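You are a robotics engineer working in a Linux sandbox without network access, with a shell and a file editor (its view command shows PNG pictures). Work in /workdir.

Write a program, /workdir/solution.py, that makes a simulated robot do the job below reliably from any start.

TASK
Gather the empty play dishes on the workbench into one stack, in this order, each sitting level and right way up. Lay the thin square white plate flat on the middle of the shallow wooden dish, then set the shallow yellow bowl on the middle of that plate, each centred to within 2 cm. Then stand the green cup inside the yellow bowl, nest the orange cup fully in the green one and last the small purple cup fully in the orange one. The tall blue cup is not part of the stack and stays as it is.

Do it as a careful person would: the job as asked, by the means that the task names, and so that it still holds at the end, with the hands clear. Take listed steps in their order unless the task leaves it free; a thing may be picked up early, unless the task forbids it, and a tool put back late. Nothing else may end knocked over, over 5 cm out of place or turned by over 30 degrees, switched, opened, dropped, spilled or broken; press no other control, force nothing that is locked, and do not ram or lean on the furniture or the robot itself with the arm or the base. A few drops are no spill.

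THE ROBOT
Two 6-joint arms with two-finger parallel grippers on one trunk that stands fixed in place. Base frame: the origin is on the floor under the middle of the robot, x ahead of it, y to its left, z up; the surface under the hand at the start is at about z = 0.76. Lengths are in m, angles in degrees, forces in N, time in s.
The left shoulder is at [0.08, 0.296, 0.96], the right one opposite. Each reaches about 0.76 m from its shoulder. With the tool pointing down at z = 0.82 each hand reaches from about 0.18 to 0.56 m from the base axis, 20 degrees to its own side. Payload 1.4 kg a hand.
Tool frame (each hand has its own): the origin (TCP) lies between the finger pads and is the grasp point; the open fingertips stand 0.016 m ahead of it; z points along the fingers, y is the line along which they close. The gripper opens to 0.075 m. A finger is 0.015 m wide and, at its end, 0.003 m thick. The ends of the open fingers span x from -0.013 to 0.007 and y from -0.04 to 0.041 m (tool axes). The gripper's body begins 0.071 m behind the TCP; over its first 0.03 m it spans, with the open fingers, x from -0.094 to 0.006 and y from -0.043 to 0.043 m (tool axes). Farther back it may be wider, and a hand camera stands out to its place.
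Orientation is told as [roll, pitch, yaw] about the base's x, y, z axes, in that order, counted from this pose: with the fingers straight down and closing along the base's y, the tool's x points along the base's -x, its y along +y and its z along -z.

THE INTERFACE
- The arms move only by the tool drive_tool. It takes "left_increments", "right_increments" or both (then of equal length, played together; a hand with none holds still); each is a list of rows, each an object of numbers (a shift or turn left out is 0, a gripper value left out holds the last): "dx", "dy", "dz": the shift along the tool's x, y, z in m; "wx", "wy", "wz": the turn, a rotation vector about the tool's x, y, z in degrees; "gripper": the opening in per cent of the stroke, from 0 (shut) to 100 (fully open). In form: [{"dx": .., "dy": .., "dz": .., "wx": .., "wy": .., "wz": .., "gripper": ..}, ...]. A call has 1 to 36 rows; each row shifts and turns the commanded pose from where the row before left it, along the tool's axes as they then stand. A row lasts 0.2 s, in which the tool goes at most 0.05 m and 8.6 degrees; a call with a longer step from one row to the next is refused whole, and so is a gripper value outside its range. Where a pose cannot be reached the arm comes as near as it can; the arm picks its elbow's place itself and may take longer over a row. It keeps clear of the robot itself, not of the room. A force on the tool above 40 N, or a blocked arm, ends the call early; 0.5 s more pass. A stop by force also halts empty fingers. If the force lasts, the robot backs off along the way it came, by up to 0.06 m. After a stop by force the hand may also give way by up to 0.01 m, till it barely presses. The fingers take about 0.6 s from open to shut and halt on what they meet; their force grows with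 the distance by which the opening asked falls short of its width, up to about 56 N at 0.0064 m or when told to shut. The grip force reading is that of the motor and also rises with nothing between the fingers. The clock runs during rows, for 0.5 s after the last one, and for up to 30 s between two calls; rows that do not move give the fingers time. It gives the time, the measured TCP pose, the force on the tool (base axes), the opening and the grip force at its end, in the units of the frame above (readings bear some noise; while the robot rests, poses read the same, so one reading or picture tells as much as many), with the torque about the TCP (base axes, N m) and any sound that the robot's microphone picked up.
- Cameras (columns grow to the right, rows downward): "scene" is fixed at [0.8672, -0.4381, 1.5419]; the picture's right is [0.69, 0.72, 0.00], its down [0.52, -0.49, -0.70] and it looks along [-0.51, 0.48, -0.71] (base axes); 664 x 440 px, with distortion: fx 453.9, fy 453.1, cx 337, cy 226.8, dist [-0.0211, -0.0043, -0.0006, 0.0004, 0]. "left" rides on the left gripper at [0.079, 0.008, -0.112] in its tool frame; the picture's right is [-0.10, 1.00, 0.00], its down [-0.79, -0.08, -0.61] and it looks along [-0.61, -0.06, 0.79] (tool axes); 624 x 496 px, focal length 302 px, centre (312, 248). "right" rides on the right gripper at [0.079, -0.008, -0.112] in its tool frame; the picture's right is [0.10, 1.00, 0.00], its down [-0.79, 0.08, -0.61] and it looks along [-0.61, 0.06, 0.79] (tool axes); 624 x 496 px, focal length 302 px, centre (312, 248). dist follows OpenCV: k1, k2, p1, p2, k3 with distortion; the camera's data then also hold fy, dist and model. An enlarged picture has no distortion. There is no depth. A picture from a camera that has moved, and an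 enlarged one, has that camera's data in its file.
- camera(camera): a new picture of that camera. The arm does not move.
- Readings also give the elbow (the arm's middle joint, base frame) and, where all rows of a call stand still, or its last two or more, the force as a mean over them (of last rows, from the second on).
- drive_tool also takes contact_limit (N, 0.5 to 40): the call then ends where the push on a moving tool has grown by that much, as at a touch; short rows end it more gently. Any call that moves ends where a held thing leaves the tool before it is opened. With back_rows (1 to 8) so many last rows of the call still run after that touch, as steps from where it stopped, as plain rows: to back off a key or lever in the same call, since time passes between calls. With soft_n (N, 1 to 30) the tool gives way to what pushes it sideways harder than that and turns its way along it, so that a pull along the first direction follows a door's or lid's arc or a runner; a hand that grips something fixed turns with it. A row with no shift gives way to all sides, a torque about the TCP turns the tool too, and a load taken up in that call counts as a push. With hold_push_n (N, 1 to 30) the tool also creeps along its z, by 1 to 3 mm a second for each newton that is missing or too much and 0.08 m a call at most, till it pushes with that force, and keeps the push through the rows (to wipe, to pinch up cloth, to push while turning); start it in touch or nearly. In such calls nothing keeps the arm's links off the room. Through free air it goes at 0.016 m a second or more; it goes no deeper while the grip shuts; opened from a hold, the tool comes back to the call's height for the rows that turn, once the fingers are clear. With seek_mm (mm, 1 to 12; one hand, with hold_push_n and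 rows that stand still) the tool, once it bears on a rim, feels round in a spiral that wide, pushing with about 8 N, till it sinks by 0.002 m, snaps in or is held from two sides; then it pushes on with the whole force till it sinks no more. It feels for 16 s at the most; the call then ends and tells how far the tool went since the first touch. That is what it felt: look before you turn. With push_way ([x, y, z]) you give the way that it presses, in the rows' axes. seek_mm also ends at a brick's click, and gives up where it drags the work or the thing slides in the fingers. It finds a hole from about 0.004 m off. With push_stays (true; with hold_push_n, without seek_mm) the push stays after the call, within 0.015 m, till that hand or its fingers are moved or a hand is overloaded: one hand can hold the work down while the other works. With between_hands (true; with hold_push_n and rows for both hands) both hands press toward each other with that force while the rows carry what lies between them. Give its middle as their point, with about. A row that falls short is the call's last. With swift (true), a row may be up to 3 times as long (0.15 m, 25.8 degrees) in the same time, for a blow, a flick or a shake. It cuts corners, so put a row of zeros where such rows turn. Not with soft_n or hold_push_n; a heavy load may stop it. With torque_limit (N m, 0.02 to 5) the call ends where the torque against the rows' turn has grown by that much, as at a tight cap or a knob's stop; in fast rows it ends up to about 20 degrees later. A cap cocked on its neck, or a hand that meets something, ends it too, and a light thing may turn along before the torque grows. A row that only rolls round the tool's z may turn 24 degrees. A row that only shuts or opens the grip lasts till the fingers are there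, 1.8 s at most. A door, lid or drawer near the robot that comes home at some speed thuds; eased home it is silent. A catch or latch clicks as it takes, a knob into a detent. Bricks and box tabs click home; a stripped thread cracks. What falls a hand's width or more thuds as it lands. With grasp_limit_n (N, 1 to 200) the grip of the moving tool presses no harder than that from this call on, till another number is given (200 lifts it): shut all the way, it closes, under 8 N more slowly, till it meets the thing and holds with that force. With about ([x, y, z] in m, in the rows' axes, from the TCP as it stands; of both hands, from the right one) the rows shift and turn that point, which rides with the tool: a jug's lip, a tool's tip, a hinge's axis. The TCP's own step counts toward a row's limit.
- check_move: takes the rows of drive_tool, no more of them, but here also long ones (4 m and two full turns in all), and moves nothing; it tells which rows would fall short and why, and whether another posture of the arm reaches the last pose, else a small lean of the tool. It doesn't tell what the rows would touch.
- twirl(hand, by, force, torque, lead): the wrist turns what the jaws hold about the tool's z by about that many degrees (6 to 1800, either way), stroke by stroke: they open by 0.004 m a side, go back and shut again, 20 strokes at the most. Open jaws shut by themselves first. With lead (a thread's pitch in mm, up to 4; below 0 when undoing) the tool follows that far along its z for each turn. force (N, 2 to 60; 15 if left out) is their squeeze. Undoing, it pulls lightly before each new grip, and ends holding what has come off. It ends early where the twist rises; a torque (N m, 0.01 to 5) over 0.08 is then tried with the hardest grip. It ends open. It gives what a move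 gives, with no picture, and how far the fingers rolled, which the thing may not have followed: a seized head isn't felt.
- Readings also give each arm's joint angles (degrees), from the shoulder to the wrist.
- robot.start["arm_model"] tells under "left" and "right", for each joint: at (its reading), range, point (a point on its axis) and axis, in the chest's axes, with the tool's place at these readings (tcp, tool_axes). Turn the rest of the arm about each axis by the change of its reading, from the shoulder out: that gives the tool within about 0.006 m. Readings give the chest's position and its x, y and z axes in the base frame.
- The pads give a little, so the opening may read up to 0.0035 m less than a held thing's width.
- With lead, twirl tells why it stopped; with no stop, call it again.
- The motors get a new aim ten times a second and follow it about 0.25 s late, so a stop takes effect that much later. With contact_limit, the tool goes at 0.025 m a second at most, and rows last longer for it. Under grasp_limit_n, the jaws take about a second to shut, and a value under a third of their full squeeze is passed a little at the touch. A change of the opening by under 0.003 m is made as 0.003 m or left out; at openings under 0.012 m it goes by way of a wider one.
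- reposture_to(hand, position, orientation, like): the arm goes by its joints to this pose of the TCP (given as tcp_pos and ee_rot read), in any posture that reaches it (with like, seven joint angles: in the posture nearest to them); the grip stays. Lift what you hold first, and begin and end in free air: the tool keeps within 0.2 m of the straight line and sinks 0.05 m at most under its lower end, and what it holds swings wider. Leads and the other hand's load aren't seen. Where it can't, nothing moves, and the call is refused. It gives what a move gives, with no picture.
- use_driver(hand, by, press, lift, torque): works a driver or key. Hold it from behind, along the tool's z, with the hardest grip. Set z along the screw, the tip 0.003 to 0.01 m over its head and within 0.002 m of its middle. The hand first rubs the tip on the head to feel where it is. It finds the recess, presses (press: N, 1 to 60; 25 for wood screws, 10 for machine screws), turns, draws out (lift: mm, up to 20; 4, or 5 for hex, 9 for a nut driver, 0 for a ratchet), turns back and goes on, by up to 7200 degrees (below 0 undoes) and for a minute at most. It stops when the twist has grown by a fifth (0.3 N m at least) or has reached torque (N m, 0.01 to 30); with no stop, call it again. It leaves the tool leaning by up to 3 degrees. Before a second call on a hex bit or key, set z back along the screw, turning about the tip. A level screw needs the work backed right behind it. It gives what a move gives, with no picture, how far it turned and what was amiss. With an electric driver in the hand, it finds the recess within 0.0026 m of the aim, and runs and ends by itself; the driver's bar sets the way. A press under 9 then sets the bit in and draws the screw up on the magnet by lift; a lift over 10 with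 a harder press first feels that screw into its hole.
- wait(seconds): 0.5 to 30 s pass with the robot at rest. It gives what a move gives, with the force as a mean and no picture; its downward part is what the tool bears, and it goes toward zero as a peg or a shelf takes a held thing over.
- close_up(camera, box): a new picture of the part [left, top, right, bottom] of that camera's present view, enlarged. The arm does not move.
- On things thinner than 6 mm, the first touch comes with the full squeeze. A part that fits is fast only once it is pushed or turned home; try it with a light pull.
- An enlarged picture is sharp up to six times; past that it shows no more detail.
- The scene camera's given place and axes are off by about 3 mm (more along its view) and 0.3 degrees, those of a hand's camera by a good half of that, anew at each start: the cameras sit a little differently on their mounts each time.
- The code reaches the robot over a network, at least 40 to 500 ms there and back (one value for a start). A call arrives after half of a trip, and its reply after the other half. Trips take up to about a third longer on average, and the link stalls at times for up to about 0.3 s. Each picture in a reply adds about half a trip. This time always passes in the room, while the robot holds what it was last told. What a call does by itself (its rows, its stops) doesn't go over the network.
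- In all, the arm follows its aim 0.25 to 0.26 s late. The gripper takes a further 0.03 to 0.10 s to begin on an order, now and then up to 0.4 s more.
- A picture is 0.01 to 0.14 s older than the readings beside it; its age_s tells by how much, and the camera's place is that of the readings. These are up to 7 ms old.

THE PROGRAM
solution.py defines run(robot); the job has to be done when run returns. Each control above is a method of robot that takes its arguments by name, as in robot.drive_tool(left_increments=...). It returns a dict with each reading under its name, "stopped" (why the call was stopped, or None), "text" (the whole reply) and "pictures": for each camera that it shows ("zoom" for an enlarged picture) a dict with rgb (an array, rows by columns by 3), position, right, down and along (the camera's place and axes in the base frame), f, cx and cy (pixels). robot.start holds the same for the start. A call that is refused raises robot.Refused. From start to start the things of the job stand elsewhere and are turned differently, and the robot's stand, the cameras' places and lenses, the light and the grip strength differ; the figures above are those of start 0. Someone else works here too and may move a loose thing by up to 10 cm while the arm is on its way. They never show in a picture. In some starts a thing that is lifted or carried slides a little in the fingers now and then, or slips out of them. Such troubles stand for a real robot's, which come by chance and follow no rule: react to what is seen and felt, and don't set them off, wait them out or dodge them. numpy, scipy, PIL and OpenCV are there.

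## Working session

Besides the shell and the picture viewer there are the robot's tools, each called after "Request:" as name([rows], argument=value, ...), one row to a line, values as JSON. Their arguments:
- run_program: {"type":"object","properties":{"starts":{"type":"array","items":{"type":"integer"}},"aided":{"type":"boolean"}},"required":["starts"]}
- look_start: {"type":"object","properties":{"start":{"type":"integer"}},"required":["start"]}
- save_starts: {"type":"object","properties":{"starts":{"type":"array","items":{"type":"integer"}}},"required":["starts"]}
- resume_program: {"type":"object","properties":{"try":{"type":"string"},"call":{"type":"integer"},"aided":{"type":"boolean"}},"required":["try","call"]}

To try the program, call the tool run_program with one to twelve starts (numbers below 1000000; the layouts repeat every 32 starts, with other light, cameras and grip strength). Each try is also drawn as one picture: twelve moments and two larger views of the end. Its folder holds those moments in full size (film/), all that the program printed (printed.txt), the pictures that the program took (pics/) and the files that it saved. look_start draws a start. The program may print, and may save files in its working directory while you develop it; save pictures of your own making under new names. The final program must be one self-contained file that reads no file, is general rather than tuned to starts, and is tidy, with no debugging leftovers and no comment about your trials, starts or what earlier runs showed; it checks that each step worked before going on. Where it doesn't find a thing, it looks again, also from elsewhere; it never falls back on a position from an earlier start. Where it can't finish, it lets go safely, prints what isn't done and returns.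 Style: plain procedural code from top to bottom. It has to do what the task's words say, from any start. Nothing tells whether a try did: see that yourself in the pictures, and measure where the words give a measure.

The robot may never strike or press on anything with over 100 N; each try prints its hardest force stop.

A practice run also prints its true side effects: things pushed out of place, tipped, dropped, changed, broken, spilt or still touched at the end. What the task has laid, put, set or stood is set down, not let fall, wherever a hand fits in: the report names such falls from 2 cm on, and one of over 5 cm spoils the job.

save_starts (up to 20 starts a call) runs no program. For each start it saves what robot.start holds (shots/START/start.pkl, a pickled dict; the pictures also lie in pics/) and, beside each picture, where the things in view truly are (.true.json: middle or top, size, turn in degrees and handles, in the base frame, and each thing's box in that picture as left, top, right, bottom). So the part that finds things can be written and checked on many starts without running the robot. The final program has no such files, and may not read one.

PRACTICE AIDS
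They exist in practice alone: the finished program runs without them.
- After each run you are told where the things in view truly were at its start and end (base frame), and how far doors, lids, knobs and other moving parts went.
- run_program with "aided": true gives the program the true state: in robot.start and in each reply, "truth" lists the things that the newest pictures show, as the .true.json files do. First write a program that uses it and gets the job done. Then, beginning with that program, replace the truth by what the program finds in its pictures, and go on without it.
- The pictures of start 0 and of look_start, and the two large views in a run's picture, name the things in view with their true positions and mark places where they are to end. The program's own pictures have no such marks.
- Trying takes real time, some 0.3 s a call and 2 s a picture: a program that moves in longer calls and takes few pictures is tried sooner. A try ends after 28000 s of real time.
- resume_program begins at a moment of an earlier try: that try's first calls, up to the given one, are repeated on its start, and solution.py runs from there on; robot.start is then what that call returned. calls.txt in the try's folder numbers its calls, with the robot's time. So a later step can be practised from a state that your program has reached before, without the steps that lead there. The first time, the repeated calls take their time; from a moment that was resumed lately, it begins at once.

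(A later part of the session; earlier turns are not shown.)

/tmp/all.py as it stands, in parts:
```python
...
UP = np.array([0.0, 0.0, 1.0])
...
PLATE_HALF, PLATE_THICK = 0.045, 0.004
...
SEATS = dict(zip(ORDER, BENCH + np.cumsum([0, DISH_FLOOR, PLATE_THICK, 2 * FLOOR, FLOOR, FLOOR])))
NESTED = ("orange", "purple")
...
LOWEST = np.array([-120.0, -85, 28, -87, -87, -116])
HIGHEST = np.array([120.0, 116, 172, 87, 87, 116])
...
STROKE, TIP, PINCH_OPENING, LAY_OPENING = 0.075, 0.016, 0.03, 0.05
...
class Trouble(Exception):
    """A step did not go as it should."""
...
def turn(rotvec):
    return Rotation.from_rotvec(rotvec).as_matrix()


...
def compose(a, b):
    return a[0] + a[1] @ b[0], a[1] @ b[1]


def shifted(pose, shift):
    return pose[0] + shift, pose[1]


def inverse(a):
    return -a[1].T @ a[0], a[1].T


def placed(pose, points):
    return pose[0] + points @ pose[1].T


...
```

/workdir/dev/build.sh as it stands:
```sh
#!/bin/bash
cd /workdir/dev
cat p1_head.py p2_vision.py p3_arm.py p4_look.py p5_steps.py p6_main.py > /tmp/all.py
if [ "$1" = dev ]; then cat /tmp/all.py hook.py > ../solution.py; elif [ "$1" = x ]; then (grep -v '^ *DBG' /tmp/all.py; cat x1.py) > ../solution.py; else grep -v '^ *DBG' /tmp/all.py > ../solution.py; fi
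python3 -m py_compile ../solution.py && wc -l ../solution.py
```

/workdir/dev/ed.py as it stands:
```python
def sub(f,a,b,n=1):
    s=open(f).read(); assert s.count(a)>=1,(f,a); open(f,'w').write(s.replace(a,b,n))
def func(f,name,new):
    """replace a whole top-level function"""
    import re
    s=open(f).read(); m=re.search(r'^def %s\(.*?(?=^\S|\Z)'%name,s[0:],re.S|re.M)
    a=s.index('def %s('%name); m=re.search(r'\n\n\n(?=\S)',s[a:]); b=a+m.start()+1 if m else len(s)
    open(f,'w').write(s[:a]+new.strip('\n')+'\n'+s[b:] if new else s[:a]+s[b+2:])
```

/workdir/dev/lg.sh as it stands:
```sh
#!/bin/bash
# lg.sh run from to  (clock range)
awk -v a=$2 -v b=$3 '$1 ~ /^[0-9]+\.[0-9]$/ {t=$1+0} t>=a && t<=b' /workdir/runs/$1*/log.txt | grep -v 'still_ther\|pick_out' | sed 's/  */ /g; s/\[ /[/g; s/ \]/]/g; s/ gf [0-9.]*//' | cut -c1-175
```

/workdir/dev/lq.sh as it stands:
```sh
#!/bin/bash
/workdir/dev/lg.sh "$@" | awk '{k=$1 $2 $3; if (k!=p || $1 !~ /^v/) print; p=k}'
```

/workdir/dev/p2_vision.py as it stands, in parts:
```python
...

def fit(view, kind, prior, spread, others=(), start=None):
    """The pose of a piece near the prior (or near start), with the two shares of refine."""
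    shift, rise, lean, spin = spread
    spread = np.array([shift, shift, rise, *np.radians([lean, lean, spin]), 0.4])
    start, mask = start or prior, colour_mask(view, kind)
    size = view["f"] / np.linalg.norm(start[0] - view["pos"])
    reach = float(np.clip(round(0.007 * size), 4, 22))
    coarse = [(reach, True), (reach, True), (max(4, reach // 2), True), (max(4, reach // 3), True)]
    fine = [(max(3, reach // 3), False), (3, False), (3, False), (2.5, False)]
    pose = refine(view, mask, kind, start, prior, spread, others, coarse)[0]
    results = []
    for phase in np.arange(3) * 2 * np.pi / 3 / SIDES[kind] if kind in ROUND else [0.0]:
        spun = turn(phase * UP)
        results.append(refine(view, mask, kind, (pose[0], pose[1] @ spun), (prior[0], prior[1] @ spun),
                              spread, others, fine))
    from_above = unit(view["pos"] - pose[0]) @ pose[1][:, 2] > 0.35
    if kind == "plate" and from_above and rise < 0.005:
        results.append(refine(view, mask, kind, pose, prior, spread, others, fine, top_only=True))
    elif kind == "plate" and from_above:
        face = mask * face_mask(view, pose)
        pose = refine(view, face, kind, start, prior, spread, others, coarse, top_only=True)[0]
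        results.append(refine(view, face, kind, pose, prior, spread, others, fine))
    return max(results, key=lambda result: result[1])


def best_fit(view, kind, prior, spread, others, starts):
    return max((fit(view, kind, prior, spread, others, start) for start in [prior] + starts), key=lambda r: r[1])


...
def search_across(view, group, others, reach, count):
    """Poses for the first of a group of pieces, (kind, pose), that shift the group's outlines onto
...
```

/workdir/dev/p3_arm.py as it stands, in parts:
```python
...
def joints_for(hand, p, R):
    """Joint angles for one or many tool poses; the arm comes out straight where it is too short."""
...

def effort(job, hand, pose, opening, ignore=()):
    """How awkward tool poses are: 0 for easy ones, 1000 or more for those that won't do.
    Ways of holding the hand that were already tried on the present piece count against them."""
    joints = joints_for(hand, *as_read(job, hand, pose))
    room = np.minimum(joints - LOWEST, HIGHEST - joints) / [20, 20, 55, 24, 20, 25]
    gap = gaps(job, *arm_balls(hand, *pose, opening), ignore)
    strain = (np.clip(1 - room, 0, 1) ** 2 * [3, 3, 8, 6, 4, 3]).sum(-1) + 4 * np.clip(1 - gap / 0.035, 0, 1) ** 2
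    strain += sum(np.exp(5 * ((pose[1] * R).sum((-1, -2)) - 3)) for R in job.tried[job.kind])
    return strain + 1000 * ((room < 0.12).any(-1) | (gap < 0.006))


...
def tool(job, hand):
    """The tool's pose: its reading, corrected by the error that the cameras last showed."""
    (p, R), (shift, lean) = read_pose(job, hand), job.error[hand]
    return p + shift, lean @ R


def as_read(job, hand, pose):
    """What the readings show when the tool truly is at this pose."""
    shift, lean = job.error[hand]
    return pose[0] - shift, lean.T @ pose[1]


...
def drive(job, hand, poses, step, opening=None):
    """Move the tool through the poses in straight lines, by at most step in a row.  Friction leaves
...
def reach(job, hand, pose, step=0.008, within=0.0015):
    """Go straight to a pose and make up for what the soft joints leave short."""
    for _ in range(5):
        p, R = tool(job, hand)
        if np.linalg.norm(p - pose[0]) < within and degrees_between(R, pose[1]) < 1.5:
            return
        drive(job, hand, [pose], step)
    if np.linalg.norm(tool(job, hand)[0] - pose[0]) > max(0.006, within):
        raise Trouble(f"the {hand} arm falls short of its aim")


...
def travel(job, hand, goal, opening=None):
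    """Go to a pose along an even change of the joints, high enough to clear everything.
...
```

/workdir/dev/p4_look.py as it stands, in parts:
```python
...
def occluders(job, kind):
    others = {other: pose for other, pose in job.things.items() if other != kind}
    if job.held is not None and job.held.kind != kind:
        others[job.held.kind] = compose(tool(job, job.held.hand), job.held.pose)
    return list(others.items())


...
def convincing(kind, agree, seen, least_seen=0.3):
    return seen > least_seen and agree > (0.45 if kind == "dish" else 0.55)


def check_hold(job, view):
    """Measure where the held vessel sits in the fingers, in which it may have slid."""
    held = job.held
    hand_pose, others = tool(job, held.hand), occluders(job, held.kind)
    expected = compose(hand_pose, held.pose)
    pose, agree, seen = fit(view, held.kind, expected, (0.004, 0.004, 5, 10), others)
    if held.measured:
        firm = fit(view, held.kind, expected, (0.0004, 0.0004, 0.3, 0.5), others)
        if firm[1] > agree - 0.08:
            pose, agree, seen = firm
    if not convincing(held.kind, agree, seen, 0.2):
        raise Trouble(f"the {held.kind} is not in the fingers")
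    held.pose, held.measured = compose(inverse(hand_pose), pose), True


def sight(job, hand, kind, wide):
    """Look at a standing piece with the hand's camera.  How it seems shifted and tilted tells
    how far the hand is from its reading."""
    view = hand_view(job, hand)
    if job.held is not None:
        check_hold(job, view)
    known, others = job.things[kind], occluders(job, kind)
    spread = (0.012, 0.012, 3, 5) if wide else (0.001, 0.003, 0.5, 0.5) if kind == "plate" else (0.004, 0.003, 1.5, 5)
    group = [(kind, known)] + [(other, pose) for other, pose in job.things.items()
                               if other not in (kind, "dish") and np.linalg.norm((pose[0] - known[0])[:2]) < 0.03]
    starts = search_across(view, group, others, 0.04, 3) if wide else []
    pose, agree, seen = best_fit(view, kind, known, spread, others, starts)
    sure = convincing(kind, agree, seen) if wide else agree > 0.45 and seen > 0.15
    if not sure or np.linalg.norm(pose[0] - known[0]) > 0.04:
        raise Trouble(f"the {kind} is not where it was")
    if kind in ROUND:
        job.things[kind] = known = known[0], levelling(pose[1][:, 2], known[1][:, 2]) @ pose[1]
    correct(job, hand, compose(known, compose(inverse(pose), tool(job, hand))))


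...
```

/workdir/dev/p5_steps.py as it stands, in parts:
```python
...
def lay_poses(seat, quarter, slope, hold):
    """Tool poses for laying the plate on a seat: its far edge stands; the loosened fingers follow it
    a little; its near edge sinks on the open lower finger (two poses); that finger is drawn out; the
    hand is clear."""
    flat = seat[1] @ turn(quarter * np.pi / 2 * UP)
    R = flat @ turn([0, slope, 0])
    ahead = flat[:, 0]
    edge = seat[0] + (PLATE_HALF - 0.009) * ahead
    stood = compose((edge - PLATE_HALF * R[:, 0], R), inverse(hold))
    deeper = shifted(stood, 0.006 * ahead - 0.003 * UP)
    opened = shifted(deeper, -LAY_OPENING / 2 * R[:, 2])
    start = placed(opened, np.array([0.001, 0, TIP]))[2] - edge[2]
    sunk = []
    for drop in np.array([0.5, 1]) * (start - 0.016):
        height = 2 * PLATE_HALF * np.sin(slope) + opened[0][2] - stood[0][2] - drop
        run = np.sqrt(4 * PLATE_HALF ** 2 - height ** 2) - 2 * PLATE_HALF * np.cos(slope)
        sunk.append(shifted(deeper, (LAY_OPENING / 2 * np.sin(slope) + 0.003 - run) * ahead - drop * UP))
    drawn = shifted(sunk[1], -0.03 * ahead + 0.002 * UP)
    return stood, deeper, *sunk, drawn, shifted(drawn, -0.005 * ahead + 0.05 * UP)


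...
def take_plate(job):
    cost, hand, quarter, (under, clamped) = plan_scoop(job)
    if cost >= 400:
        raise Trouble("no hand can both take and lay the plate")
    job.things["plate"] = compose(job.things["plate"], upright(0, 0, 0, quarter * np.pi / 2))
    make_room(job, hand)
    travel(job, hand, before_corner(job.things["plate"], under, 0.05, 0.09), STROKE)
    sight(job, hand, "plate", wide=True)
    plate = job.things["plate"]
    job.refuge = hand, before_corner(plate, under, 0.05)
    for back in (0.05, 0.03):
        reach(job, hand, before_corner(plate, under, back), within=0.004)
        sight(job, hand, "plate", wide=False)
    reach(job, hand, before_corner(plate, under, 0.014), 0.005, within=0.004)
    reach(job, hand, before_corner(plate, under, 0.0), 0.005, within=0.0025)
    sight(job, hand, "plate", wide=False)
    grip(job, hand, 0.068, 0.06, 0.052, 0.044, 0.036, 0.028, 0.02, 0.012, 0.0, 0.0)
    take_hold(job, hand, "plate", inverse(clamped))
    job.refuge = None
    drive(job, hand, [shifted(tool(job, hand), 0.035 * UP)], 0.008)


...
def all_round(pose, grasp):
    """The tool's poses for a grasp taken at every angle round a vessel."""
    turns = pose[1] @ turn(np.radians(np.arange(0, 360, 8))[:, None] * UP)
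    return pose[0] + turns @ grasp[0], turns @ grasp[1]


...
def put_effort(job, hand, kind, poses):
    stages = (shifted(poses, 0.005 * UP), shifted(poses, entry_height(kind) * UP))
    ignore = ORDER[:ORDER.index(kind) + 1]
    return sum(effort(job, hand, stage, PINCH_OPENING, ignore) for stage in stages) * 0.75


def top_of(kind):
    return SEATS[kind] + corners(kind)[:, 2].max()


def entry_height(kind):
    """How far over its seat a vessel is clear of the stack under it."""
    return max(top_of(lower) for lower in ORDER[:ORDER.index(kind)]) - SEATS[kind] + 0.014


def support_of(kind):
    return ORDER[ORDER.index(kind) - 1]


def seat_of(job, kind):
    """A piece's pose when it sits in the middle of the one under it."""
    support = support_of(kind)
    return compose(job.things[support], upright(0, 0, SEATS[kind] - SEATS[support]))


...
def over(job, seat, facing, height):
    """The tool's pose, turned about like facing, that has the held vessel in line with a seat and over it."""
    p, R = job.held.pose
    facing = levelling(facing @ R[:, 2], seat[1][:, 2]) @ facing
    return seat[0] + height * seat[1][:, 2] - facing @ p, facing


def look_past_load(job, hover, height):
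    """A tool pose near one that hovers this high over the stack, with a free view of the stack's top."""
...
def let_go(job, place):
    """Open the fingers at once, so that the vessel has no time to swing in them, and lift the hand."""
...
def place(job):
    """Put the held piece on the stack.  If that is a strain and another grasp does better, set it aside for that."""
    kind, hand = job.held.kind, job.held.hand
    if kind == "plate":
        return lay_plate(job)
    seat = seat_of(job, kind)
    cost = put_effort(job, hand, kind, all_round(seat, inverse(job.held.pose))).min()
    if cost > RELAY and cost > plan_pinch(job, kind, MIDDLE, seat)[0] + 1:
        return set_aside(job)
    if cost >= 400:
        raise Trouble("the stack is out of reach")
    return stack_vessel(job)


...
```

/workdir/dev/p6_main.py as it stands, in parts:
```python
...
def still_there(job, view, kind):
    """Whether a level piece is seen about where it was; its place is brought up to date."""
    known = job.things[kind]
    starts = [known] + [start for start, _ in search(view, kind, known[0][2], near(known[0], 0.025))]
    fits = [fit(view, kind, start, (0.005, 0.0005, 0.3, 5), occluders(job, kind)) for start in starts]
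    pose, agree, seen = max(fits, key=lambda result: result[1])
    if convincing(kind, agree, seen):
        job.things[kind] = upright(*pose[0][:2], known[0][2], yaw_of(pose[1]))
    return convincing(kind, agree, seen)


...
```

View /tmp/a.png

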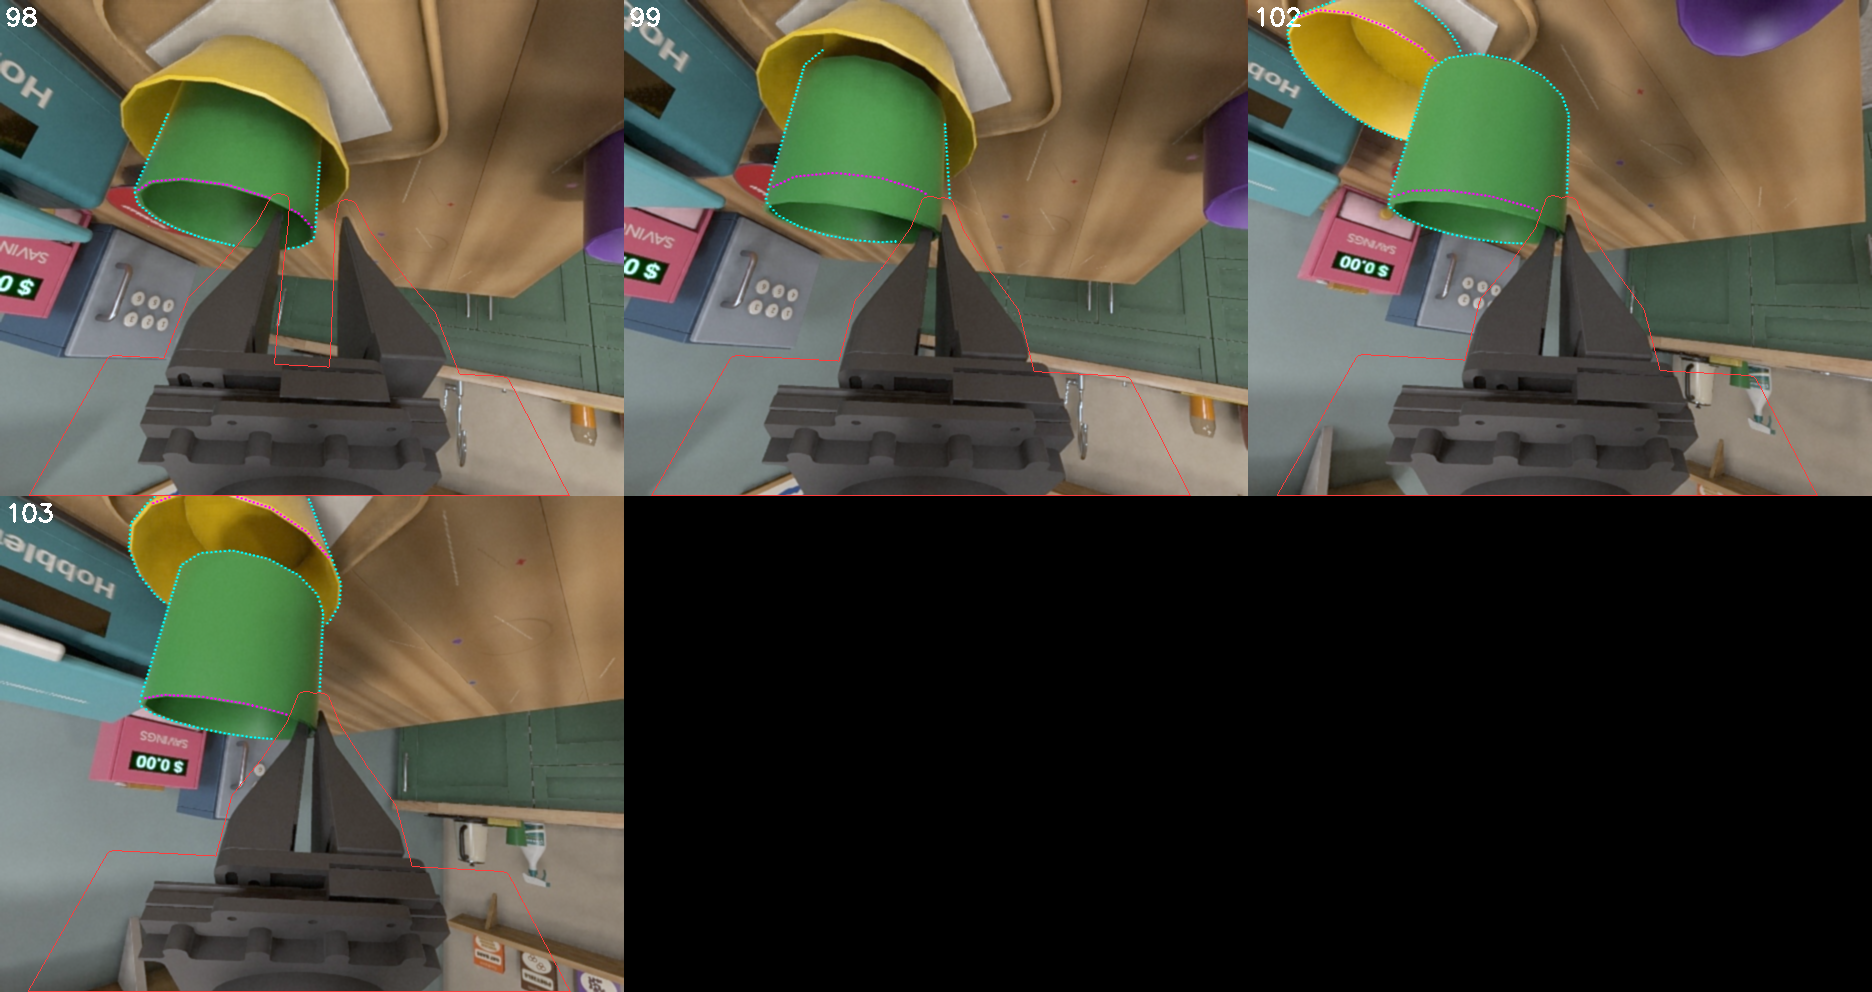

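```bash
cd /workdir/dev; ./lq.sh 022_start15 300 400 | grep -v error | head -70; ./lq.sh 022_start29 95 110 | head -20; grep -n "Trying" -B3 ../runs/022_start29/log.txt | cut -c1-200; python3 show.py 022_start15 57 60 63 66 69 70
```

```text
 303.3 take_vessel:reach l rows 6 at [366.6 283.9 844.9] miss [1.9 0.3 0.4] F [-0.5 1.6 1.] open 29.7 q [6 18 118 44 -36 82] 
 v054 sight purple a 0.97 s 1.00 dp [0.1 2. -0.3] dr [0.1 -0.1 0.9] | true [346. 269. 786.] tilt 0 err [-7. 6.2 -0.3]
 305.8 take_vessel:reach l rows 5 at [364.5 282.7 816.5] miss [-0.3 -0.8 -0.] F [0.1 -0.6 1.5] open 29.7 q [7 22 121 38 -36 83] 
 v055 sight purple a 0.96 s 0.88 dp [0.1 1.6 0.1] dr [0.2 -0.1 -1.4] | true [346. 269. 786.] tilt 0 err [-7.1 5.7 0.1]
 307.8 take_vessel:reach l rows 2 at [364.5 283.1 816.7] miss [-0.2 -0.5 0.1] F [2.4 -0.2 -1.9] open 29.7 q [7 22 121 38 -36 83] 
 310.2 take_vessel:grip l rows 5 at [365.3 283.3 817.8] miss [0.6 -0.3 1.2] F [0.7 0.6 -0.6] open 3.7 q [7 21 121 38 -36 83] 
 312.1 take_vessel:drive l rows 5 at [365.2 283.8 842.1] miss [-0.1 0.5 -0.7] F [-0.8 -1.6 -2.7] open 3.6 q [7 18 118 43 -36 83] 
 v056 check_hold purple a 0.99 s 0.81 dp [0.3 -2.2 0.6] dr [-0.1 1.3 2.9] | true [346. 267. 811.] tilt 1 err [-6.3 4.6 -0.1]
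 318.9 stack_vessel:travel l rows 26 at [455.1 94.4 915.3] miss [-0.2 -0.3 -1.8] F [4.9 -2.2 0.1] open 3.6 q [-30 19 103 20 8 -9] 
 v057 check_hold purple a 0.92 s 0.82 dp [-1.8 -0.3 0.6] dr [-0. -0.2 -1.] | true [461. 56. 887.] tilt 4 err [-8.2 11.9 -4.1]
 v057 sight orange a 0.20 s 0.43 dp [-0.4 4.5 6.3] dr [-3.5 -1.3 6.6] | true [490. -30. 808.] tilt 4 err [-7.4 13.5 9.6]
Trying again: the orange is not where it was.
 322.1 back_off:grip l rows 3 at [454.9 94.3 915.3] miss [-0.4 -0.4 -1.8] F [3.6 -2.3 -0.7] open 3.6 q [-30 19 103 20 8 -9] 
 328.1 back_off:travel l rows 26 at [364.9 283.4 850.9] miss [-0.4 0.1 -1.9] F [-3.2 -2.5 0.] open 3.6 q [7 17 118 45 -36 83] 
 v059 measure green a 0.95 s 0.68 dp [-0.4 0.4 -0.6] dr [-1.4 -1.2 22.3] | true [491. -29. 806.] tilt 4 err [-8.1 6.1 -0.7]
 v059 measure orange a 0.96 s 0.67 dp [0.6 0.2 4.] dr [-0.1 -0. 0.8] | true [490. -30. 808.] tilt 4 err [-6.4 7.4 3.2]
SEAT pl 10/10mm 0/0d | bo 7/7mm 0/0d | gr 1/1mm 5/4d | or 1/1mm 4/4d z4
 336.4 stack_vessel:travel l rows 21 at [523. 86.2 917.5] miss [-1. 0.1 0.] F [2. -0.1 -1.6] open 3.6 q [-22 36 76 34 -15 23] 
 v060 check_hold purple a 0.92 s 0.83 dp [-0.3 0.9 0.3] dr [-0.8 -0.5 10.9] | true [514. 56. 886.] tilt 4 err [-6.8 10.1 -1.6]
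 v060 sight orange a 0.59 s 0.31 dp [6.1 -3.8 -7.] dr [5.7 -0.7 2.8] | true [490. -30. 808.] tilt 4 err [-0.5 0.8 -4.1]
Trying again: the orange is not where it was.
 339.6 back_off:grip l rows 3 at [522.9 86.1 917.7] miss [-1.1 0. 0.2] F [5.5 -2.5 -0.1] open 3.6 q [-22 36 76 34 -14 23] 
 344.6 back_off:travel l rows 21 at [366.6 282.4 853.] miss [1.3 -0.9 0.2] F [-1.9 -2.1 0.7] open 3.6 q [7 17 118 45 -36 83] 
 v062 measure green a 0.95 s 0.68 dp [-0.5 0.4 -0.7] dr [-1.4 -1.1 22.5] | true [491. -29. 806.] tilt 4 err [-8.1 6. -0.8]
 v062 measure orange a 0.96 s 0.67 dp [0.6 0.2 4.] dr [0. -0. -0.1] | true [490. -30. 808.] tilt 4 err [-6.4 7.4 3.2]
SEAT pl 10/10mm 0/0d | bo 7/7mm 0/0d | gr 1/1mm 5/4d | or 1/1mm 4/4d z4
 355.8 stack_vessel:travel l rows 36 at [390.1 65.6 914.7] miss [-0.5 1. -1.5] F [-0.4 0.4 -1.1] open 3.6 q [-42 19 101 38 29 -52] 
 357.1 stack_vessel:travel l rows 2 at [390.9 64.3 915.3] miss [0.3 -0.3 -0.9] F [2.8 -2.9 -0.3] open 3.6 q [-44 18 102 36 32 -53] 
 v063 check_hold purple a 0.93 s 0.82 dp [-1.4 -0.2 0.4] dr [0.8 -0. -6.6] | true [413. 27. 886.] tilt 5 err [-9.3 13. -2.4]
 v063 sight orange a 0.17 s 0.48 dp [-0.6 -3.5 -0.9] dr [0.2 -0. 0.9] | true [490. -30. 808.] tilt 4 err [-7. 3.7 2.3]
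Trying again: the orange is not where it was.
 360.2 back_off:grip l rows 3 at [390.8 64.4 915.3] miss [0.2 -0.2 -0.9] F [2.7 -3.2 -0.1] open 3.6 q [-44 18 102 36 32 -53] 
 368.3 back_off:travel l rows 36 at [366.2 283.6 853.4] miss [0.9 0.3 0.6] F [-2.6 -2.2 -0.6] open 3.6 q [7 16 118 44 -35 82] 
 369.5 back_off:travel l rows 2 at [364.4 283.1 853.5] miss [-0.9 -0.2 0.7] F [-2.5 -1.8 -0.4] open 3.6 q [7 16 118 45 -35 82] 
 v065 measure green a 0.95 s 0.68 dp [-0.5 0.5 -0.7] dr [-1.4 -1.1 22.3] | true [491. -29. 806.] tilt 4 err [-8.1 6.1 -0.8]
 v065 measure orange a 0.96 s 0.67 dp [0.7 0.3 4.] dr [0. -0. 0.] | true [490. -30. 808.] tilt 4 err [-6.4 7.4 3.2]
SEAT pl 10/10mm 0/0d | bo 7/7mm 0/0d | gr 1/1mm 5/4d | or 1/1mm 4/4d z4
 380.0 stack_vessel:travel l rows 32 at [419.8 86.1 920.2] miss [1. 2.4 3.4] F [6.9 -3.7 0.9] open 3.6 q [-36 16 106 25 21 -30] 
 v066 check_hold purple a 0.93 s 0.82 dp [-0.9 1. 0.4] dr [0.5 -0.4 0.4] | true [435. 47. 892.] tilt 5 err [-9.2 13. -3.9]
 v066 sight orange a 0.28 s 0.39 dp [3.1 6.7 -8.] dr [0.7 0.3 8.3] | true [490. -30. 808.] tilt 4 err [-2.9 13.6 -4.8]
Trying again: the orange is not where it was.
 383.4 back_off:grip l rows 3 at [419. 86.6 919.9] miss [0.2 2.9 3.1] F [4.2 -2.7 -1.] open 3.6 q [-36 15 106 25 21 -30] 
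 390.7 back_off:travel l rows 32 at [365.8 281.3 851.3] miss [0.5 -2. -1.5] F [-3.4 -1.1 0.9] open 3.6 q [7 17 118 45 -36 82] 
 v068 measure green a 0.95 s 0.68 dp [-0.5 0.4 -0.7] dr [-1.4 -1.1 22.4] | true [491. -29. 806.] tilt 4 err [-8.2 6. -0.8]
 v068 measure orange a 0.96 s 0.65 dp [0.8 0.4 4.3] dr [0.1 0. -0.9] | true [490. -30. 808.] tilt 4 err [-6.3 7.6 3.5]
SEAT pl 10/10mm 0/0d | bo 7/7mm 0/0d | gr 1/1mm 5/4d | or 1/1mm 4/4d z4
 96.2 park:travel l rows 13 at [284.8 525.8 1066.6] miss [-1.6 -0.6 -2.2] F [0.1 0.5 -1.6] open 49.5 q [48 -1 84 72 -3 1] 
SEAT pl 10/10mm 0/0d
 106.2 take_vessel:travel l rows 31 at [581.3 346.7 850.6] miss [-0.5 1.4 0.5] F [-0.1 0.3 1.7] open 29.7 q [13 36 95 18 -40 74] 
 v021 sight bowl a 0.30 s 1.00 dp [-2.1 2.6 2.6] dr [-0.8 -6.5 8.5] | true [713. 295. 781.] tilt 0 err [-50.2 32.7 2.]
Trying again: the bowl is not where it was.
88-  v021 sight      bowl   a 0.42 s 0.99 dp [25.2 -3.6 18.7] dr [-6.1 -7.9  2. ] | true [713. 295. 781.] tilt 0 err [-23.4  28.5  17.9]
89-  v021 sight      bowl   a 0.38 s 1.00 dp [18.9  1.5 -1.1] dr [-1.1 -3.9  0.2] | true [713. 295. 781.] tilt 0 err [-28.3  31.9  -1.6]
90-  v021 sight      bowl   a 0.38 s 1.00 dp [2.5 4.7 5.3] dr [ 2.9 -2.9  3.3] | true [713. 295. 781.] tilt 0 err [-44.3  33.6   4.7]
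91:Trying again: the bowl is not where it was.
```

View /tmp/a.png

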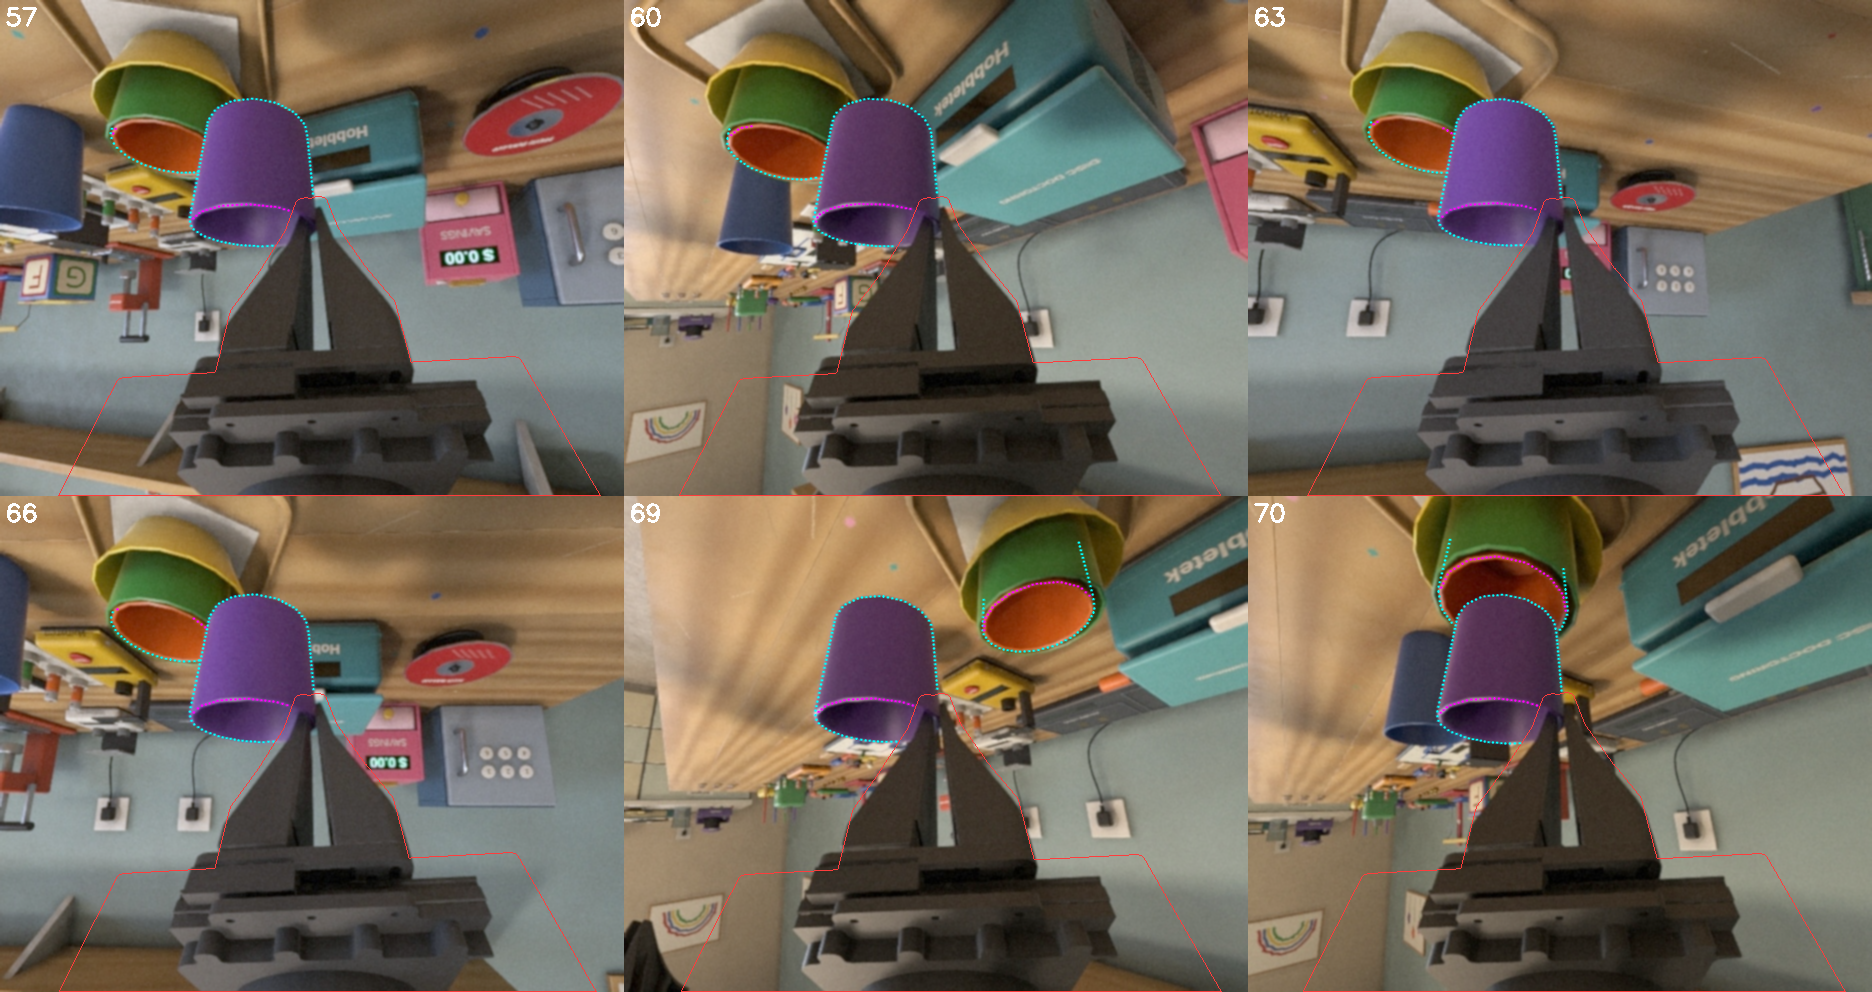

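```bash
cd /workdir/dev; ./lg.sh 022_start15 318 420 | grep 'sight orange' | cut -c1-120; cat x1.py | head -60
```

```text
 v057 sight orange a 0.20 s 0.43 dp [-0.4 4.5 6.3] dr [-3.5 -1.3 6.6] | true [490. -30. 808.] tilt 4 err [-7.4 13.5 9.6]
 v057 sight orange a 0.87 s 0.23 dp [-3.4 6.5 -12.7] dr [1. 1.6 17.1] | true [490. -30. 808.] tilt 4 err [-8.5 13.1 -9.5
 v057 sight orange a 0.46 s 0.29 dp [6.7 6.1 -12.5] dr [2.5 3.4 16.1] | true [490. -30. 808.] tilt 4 err [2.5 12.2 -9.3]
 v057 sight orange a 0.57 s 0.29 dp [5.2 5.8 -12.5] dr [2.4 4.4 -0.7] | true [490. -30. 808.] tilt 4 err [0.9 12.1 -9.3]
 v057 sight orange a 0.89 s 0.23 dp [-3.4 6.1 -12.8] dr [1. 2.6 0.9] | true [490. -30. 808.] tilt 4 err [-8.5 13. -9.5]
 v060 sight orange a 0.59 s 0.31 dp [6.1 -3.8 -7.] dr [5.7 -0.7 2.8] | true [490. -30. 808.] tilt 4 err [-0.5 0.8 -4.1]
 v060 sight orange a 0.75 s 0.29 dp [-1.9 -4.4 -11.4] dr [-1.1 1.9 0.] | true [490. -30. 808.] tilt 4 err [-7.4 3.6 -8.1
 v060 sight orange a 0.74 s 0.31 dp [-1.6 -4.6 -11.4] dr [-1.8 1.3 16.9] | true [490. -30. 808.] tilt 4 err [-7.2 3.4 -8
 v060 sight orange a 0.74 s 0.31 dp [-1.6 -4.7 -11.5] dr [-1.8 1.3 16.9] | true [490. -30. 808.] tilt 4 err [-7.2 3.3 -8
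 v060 sight orange a 0.75 s 0.30 dp [-1.9 -4.4 -11.4] dr [-1.1 1.9 0.] | true [490. -30. 808.] tilt 4 err [-7.4 3.6 -8.1
 v063 sight orange a 0.17 s 0.48 dp [-0.6 -3.5 -0.9] dr [0.2 -0. 0.9] | true [490. -30. 808.] tilt 4 err [-7. 3.7 2.3]
 v063 sight orange a 0.95 s 0.26 dp [-3.4 10.7 -11.6] dr [1. -0.2 18.4] | true [490. -30. 808.] tilt 4 err [-9.4 17.1 -8
 v063 sight orange a 0.94 s 0.30 dp [-3.6 10.9 -11.4] dr [2. 0.9 -0.3] | true [490. -30. 808.] tilt 4 err [-9.6 17.3 -8.
 v063 sight orange a 0.63 s 0.28 dp [2.2 10.4 -12.6] dr [-0.8 4.6 8.] | true [490. -30. 808.] tilt 4 err [-1.8 18.1 -9.4
 v063 sight orange a 0.96 s 0.26 dp [-3.2 10.6 -11.7] dr [1. -0.2 18.2] | true [490. -30. 808.] tilt 4 err [-9.2 17.1 -8
 v066 sight orange a 0.28 s 0.39 dp [3.1 6.7 -8.] dr [0.7 0.3 8.3] | true [490. -30. 808.] tilt 4 err [-2.9 13.6 -4.8]
 v066 sight orange a 0.99 s 0.27 dp [-1.8 8.2 -12.8] dr [1.4 0.5 -0.7] | true [490. -30. 808.] tilt 4 err [-8. 14.9 -9.7
 v066 sight orange a 0.63 s 0.30 dp [2.6 5.4 -12.2] dr [1.7 3.7 9.7] | true [490. -30. 808.] tilt 4 err [-1.7 11.9 -9.]
 v066 sight orange a 0.99 s 0.27 dp [-1.8 8.3 -12.8] dr [1.4 0.5 -0.6] | true [490. -30. 808.] tilt 4 err [-8. 15. -9.6]
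 v066 sight orange a 0.98 s 0.27 dp [-2.7 9. -12.2] dr [1.6 0.6 -0.4] | true [490. -30. 808.] tilt 4 err [-8.9 15.6 -9.]
 v069 sight orange a 0.91 s 0.68 dp [-1.2 8.7 -1.5] dr [0.1 -1.2 20.8] | true [490. -30. 808.] tilt 4 err [-7.5 15.6 1.9
 v069 sight orange a 0.91 s 0.68 dp [-1.1 8.7 -1.5] dr [0.1 -1.2 20.8] | true [490. -30. 808.] tilt 4 err [-7.5 15.6 1.9
 v069 sight orange a 0.59 s 0.51 dp [6.8 1.4 -8.2] dr [-3. 5.6 9.] | true [490. -30. 808.] tilt 4 err [3.3 10.4 -4.7]
 v069 sight orange a 0.91 s 0.68 dp [-1.1 8.7 -1.5] dr [0.1 -1.2 20.8] | true [490. -30. 808.] tilt 4 err [-7.5 15.6 1.9
 v069 sight orange a 0.91 s 0.68 dp [-1.2 8.7 -1.5] dr [0.1 -1.2 20.8] | true [490. -30. 808.] tilt 4 err [-7.5 15.6 1.9
 v070 sight orange a 0.86 s 0.49 dp [0.5 -2. -0.1] dr [-0.1 -0.1 1.2] | true [490. -30. 808.] tilt 4 err [-5.7 5.6 3.3]
 v071 sight orange a 0.90 s 0.46 dp [-0.2 1.8 0.6] dr [-0.9 0. 21.2] | true [490. -30. 808.] tilt 4 err [-6. 9.3 4.1]
 v072 sight orange a 0.91 s 0.43 dp [0.6 0. -0.5] dr [-0.2 -0.8 1.9] | true [490. -30. 808.] tilt 4 err [-6. 7.6 2.9]

MOST_TRIES = 99
_S.k = 0
_level = level_in_bowl
def level_in_bowl(job, seat, facing):
    hand = job.held.hand
    _level(job, seat, facing)
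    v = _S.k % 6; _S.k += 1
    if v == 1:
        grip(job, hand, 0.0, force=12); grip(job, hand, 0.0, force=2)
    if v == 2:
        drive(job, hand, [shifted(tool(job, hand), 0.0015 * UP)], 0.002)
    if v == 3:
        drive(job, hand, [shifted(tool(job, hand), -0.006 * UP)], 0.002)
    if v == 4:
        grip(job, hand, 0.0, force=12); grip(job, hand, 0.0, force=1); grip(job, hand, 0.0075, 0.0075, force=1)
    if v == 5:
        drive(job, hand, [shifted(tool(job, hand), -0.006 * UP)], 0.002)
        drive(job, hand, [shifted(tool(job, hand), 0.0005 * UP)], 0.002)
        grip(job, hand, 0.0, force=12); grip(job, hand, 0.0, force=5)
    scene_view(job, seat[0]); _S.pre = v, _S.T['green']['tilt'], round(1000 * (_S.T['green']['centre'][2] - _S.T['bowl']['centre'][2])), hand[0], round(tilt_of(tool(job, hand)[1] @ DOWN))
_next = next_piece
_S.res = []
def next_piece(job):
    if 'green' in stacked(job):
        if _S.pre: _S.res.append(f"v{_S.pre[0]}{_S.pre[3]}{_S.pre[4]}:{_S.pre[1]}/{_S.pre[2]}>{_S.T['green']['tilt']}"); _S.pre = None
        job.tried['green'][:] = job.tried['green'][-1:]
        if _S.k >= 12:
            _S.sum.append(' '.join(_S.res)); return None
        return 'green'
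    return _next(job)
```

```bash
cd /workdir/dev; python3 - <<'EOF'
from ed import *
f='p4_look.py'
func(f,'check_hold','''
def check_hold(job, view):
    """Measure where the held vessel sits in the fingers, in which it may have slid or swung."""
    held = job.held
    hand_pose, others = tool(job, held.hand), occluders(job, held.kind)
    expected, pads = compose(hand_pose, held.pose), placed(hand_pose, 0.01 * UP)
    best = expected, 0.0, 0.0
    for swing in np.radians([0, 8, -8, 16, -16, 26, -26]):
        if best[1] < 0.85:
            swung = compose((pads, turn(swing * hand_pose[1][:, 1])), shifted(expected, -pads))
            best = max(best, fit(view, held.kind, swung, (0.004, 0.004, 5, 10), others), key=agreement)
    if held.measured:
        firm = fit(view, held.kind, expected, (0.0004, 0.0004, 0.3, 0.5), others)
        best = firm if firm[1] > best[1] - 0.08 else best
    pose, agree, seen = best
    if not convincing(held.kind, agree, seen, 0.2):
        raise Trouble(f"the {held.kind} is not in the fingers")
    held.pose, held.measured = compose(inverse(hand_pose), pose), True
''')
sub(f,'''    starts = search_across(view, group, others, 0.04, 3) if wide else []
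    pose, agree, seen = best_fit(view, kind, known, spread, others, starts)
''','''    fits = []
    for start in [known] + (search_across(view, group, others, 0.04, 3) if wide else []):
        move = compose(start, inverse(known))
        moved = [(other, compose(move, pose) if other in job.things else pose) for other, pose in others]
        fits.append(fit(view, kind, known, spread, moved, start))
    pose, agree, seen = max(fits, key=agreement)
''')
f='p2_vision.py'
sub(f,'''def fit(view, kind, prior''','''def agreement(result):
    return result[1]


def fit(view, kind, prior''')
sub(f,'max(results, key=lambda result: result[1])','max(results, key=agreement)')
sub(f,'for start in [prior] + starts), key=lambda r: r[1])','for start in [prior] + starts), key=agreement)')
sub('p6_main.py','max(fits, key=lambda result: result[1])','max(fits, key=agreement)')
f='p3_arm.py'
sub(f,'''def effort(job, hand, pose, opening, ignore=()):''','''def leeway(job, hand, pose):
    """How far each joint is from its stops at a tool pose: 0 at a stop, 1 or more at ease."""
    joints = joints_for(hand, *as_read(job, hand, pose))
    return np.minimum(joints - LOWEST, HIGHEST - joints) / [20, 20, 55, 24, 20, 25]


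def effort(job, hand, pose, opening, ignore=()):''')
sub(f,'''    joints = joints_for(hand, *as_read(job, hand, pose))
    room = np.minimum(joints - LOWEST, HIGHEST - joints) / [20, 20, 55, 24, 20, 25]
    gap =''','''    room = leeway(job, hand, pose)
    gap =''')
sub(f,'''    for _ in range(5):
        p, R = tool(job, hand)
        if np.linalg''','''    if leeway(job, hand, pose).min() < 0.04:
        raise Trouble(f"the {hand} arm would come to its limits")
    for _ in range(5):
        p, R = tool(job, hand)
        if np.linalg''')
f='p5_steps.py'
sub(f,'(PLATE_HALF - 0.009) * ahead','(PLATE_HALF - 0.016) * ahead')
func(f,'level_in_bowl','')
func(f,'stack_vessel','''
def plan_put(job, seat):
    """The easiest way to hold the vessel in the hand on a seat: cost and the tool's rotation."""
    poses = all_round(seat, inverse(job.held.pose))
    costs = put_effort(job, job.held.hand, job.held.kind, poses)
    if costs.min() >= 400:
        raise Trouble("the stack is out of reach")
    return poses[1][costs.argmin()]


def stack_vessel(job):
    kind, hand = job.held.kind, job.held.hand
    support, seat, entry = support_of(kind), seat_of(job, kind), entry_height(kind)
    facing = plan_put(job, seat)
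    travel(job, hand, look_past_load(job, over(job, seat, facing, entry + 0.005), min(entry + 0.02, 0.06)))
    sight(job, hand, support, wide=True)
    if leeway(job, hand, over(job, seat, facing, entry)).min() < 0.15:
        facing = plan_put(job, seat)
    travel(job, hand, over(job, seat, facing, entry))
    job.refuge = hand, tool(job, hand)
    sight(job, hand, support, wide=False)
    reach(job, hand, over(job, seat, facing, entry - 0.006))
    sight(job, hand, support, wide=False)
    if kind in NESTED:
        tips = placed(over(job, seat, facing, 0), np.array([[0.007, 0, TIP], [-0.005, 0, TIP]]))
        lowest = top_of(support) - SEATS[kind] + 0.003 - ((tips - seat[0]) @ seat[1][:, 2]).min()
        reach(job, hand, over(job, seat, facing, entry - 0.012), within=0.002)
        drive(job, hand, [over(job, seat, facing, lowest + 0.012)], 0.005)
        sight(job, hand, support, wide=False)
        drive(job, hand, [over(job, seat, facing, lowest)], 0.003)
    else:
        reach(job, hand, over(job, seat, facing, 0.009), within=0.002)
        sight(job, hand, support, wide=False)
        reach(job, hand, over(job, seat, facing, 0.006), 0.004)
        if kind == "green":
            # Pressed into the bowl's sloping wall the cup would wedge askew, so it stops just short of it.
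            sight(job, hand, support, wide=False)
            reach(job, hand, over(job, seat, facing, 0.0025), 0.002, within=0.0012)
        else:
            drive(job, hand, [over(job, seat, facing, -0.001)], 0.002)
    let_go(job, seat)
''')
sub(f,'''    if cost >= 400:
        raise Trouble("the stack is out of reach")
    return stack_vessel(job)''','''    return stack_vessel(job)''')
EOF
./build.sh dev
```

```text
1433 ../solution.py
```

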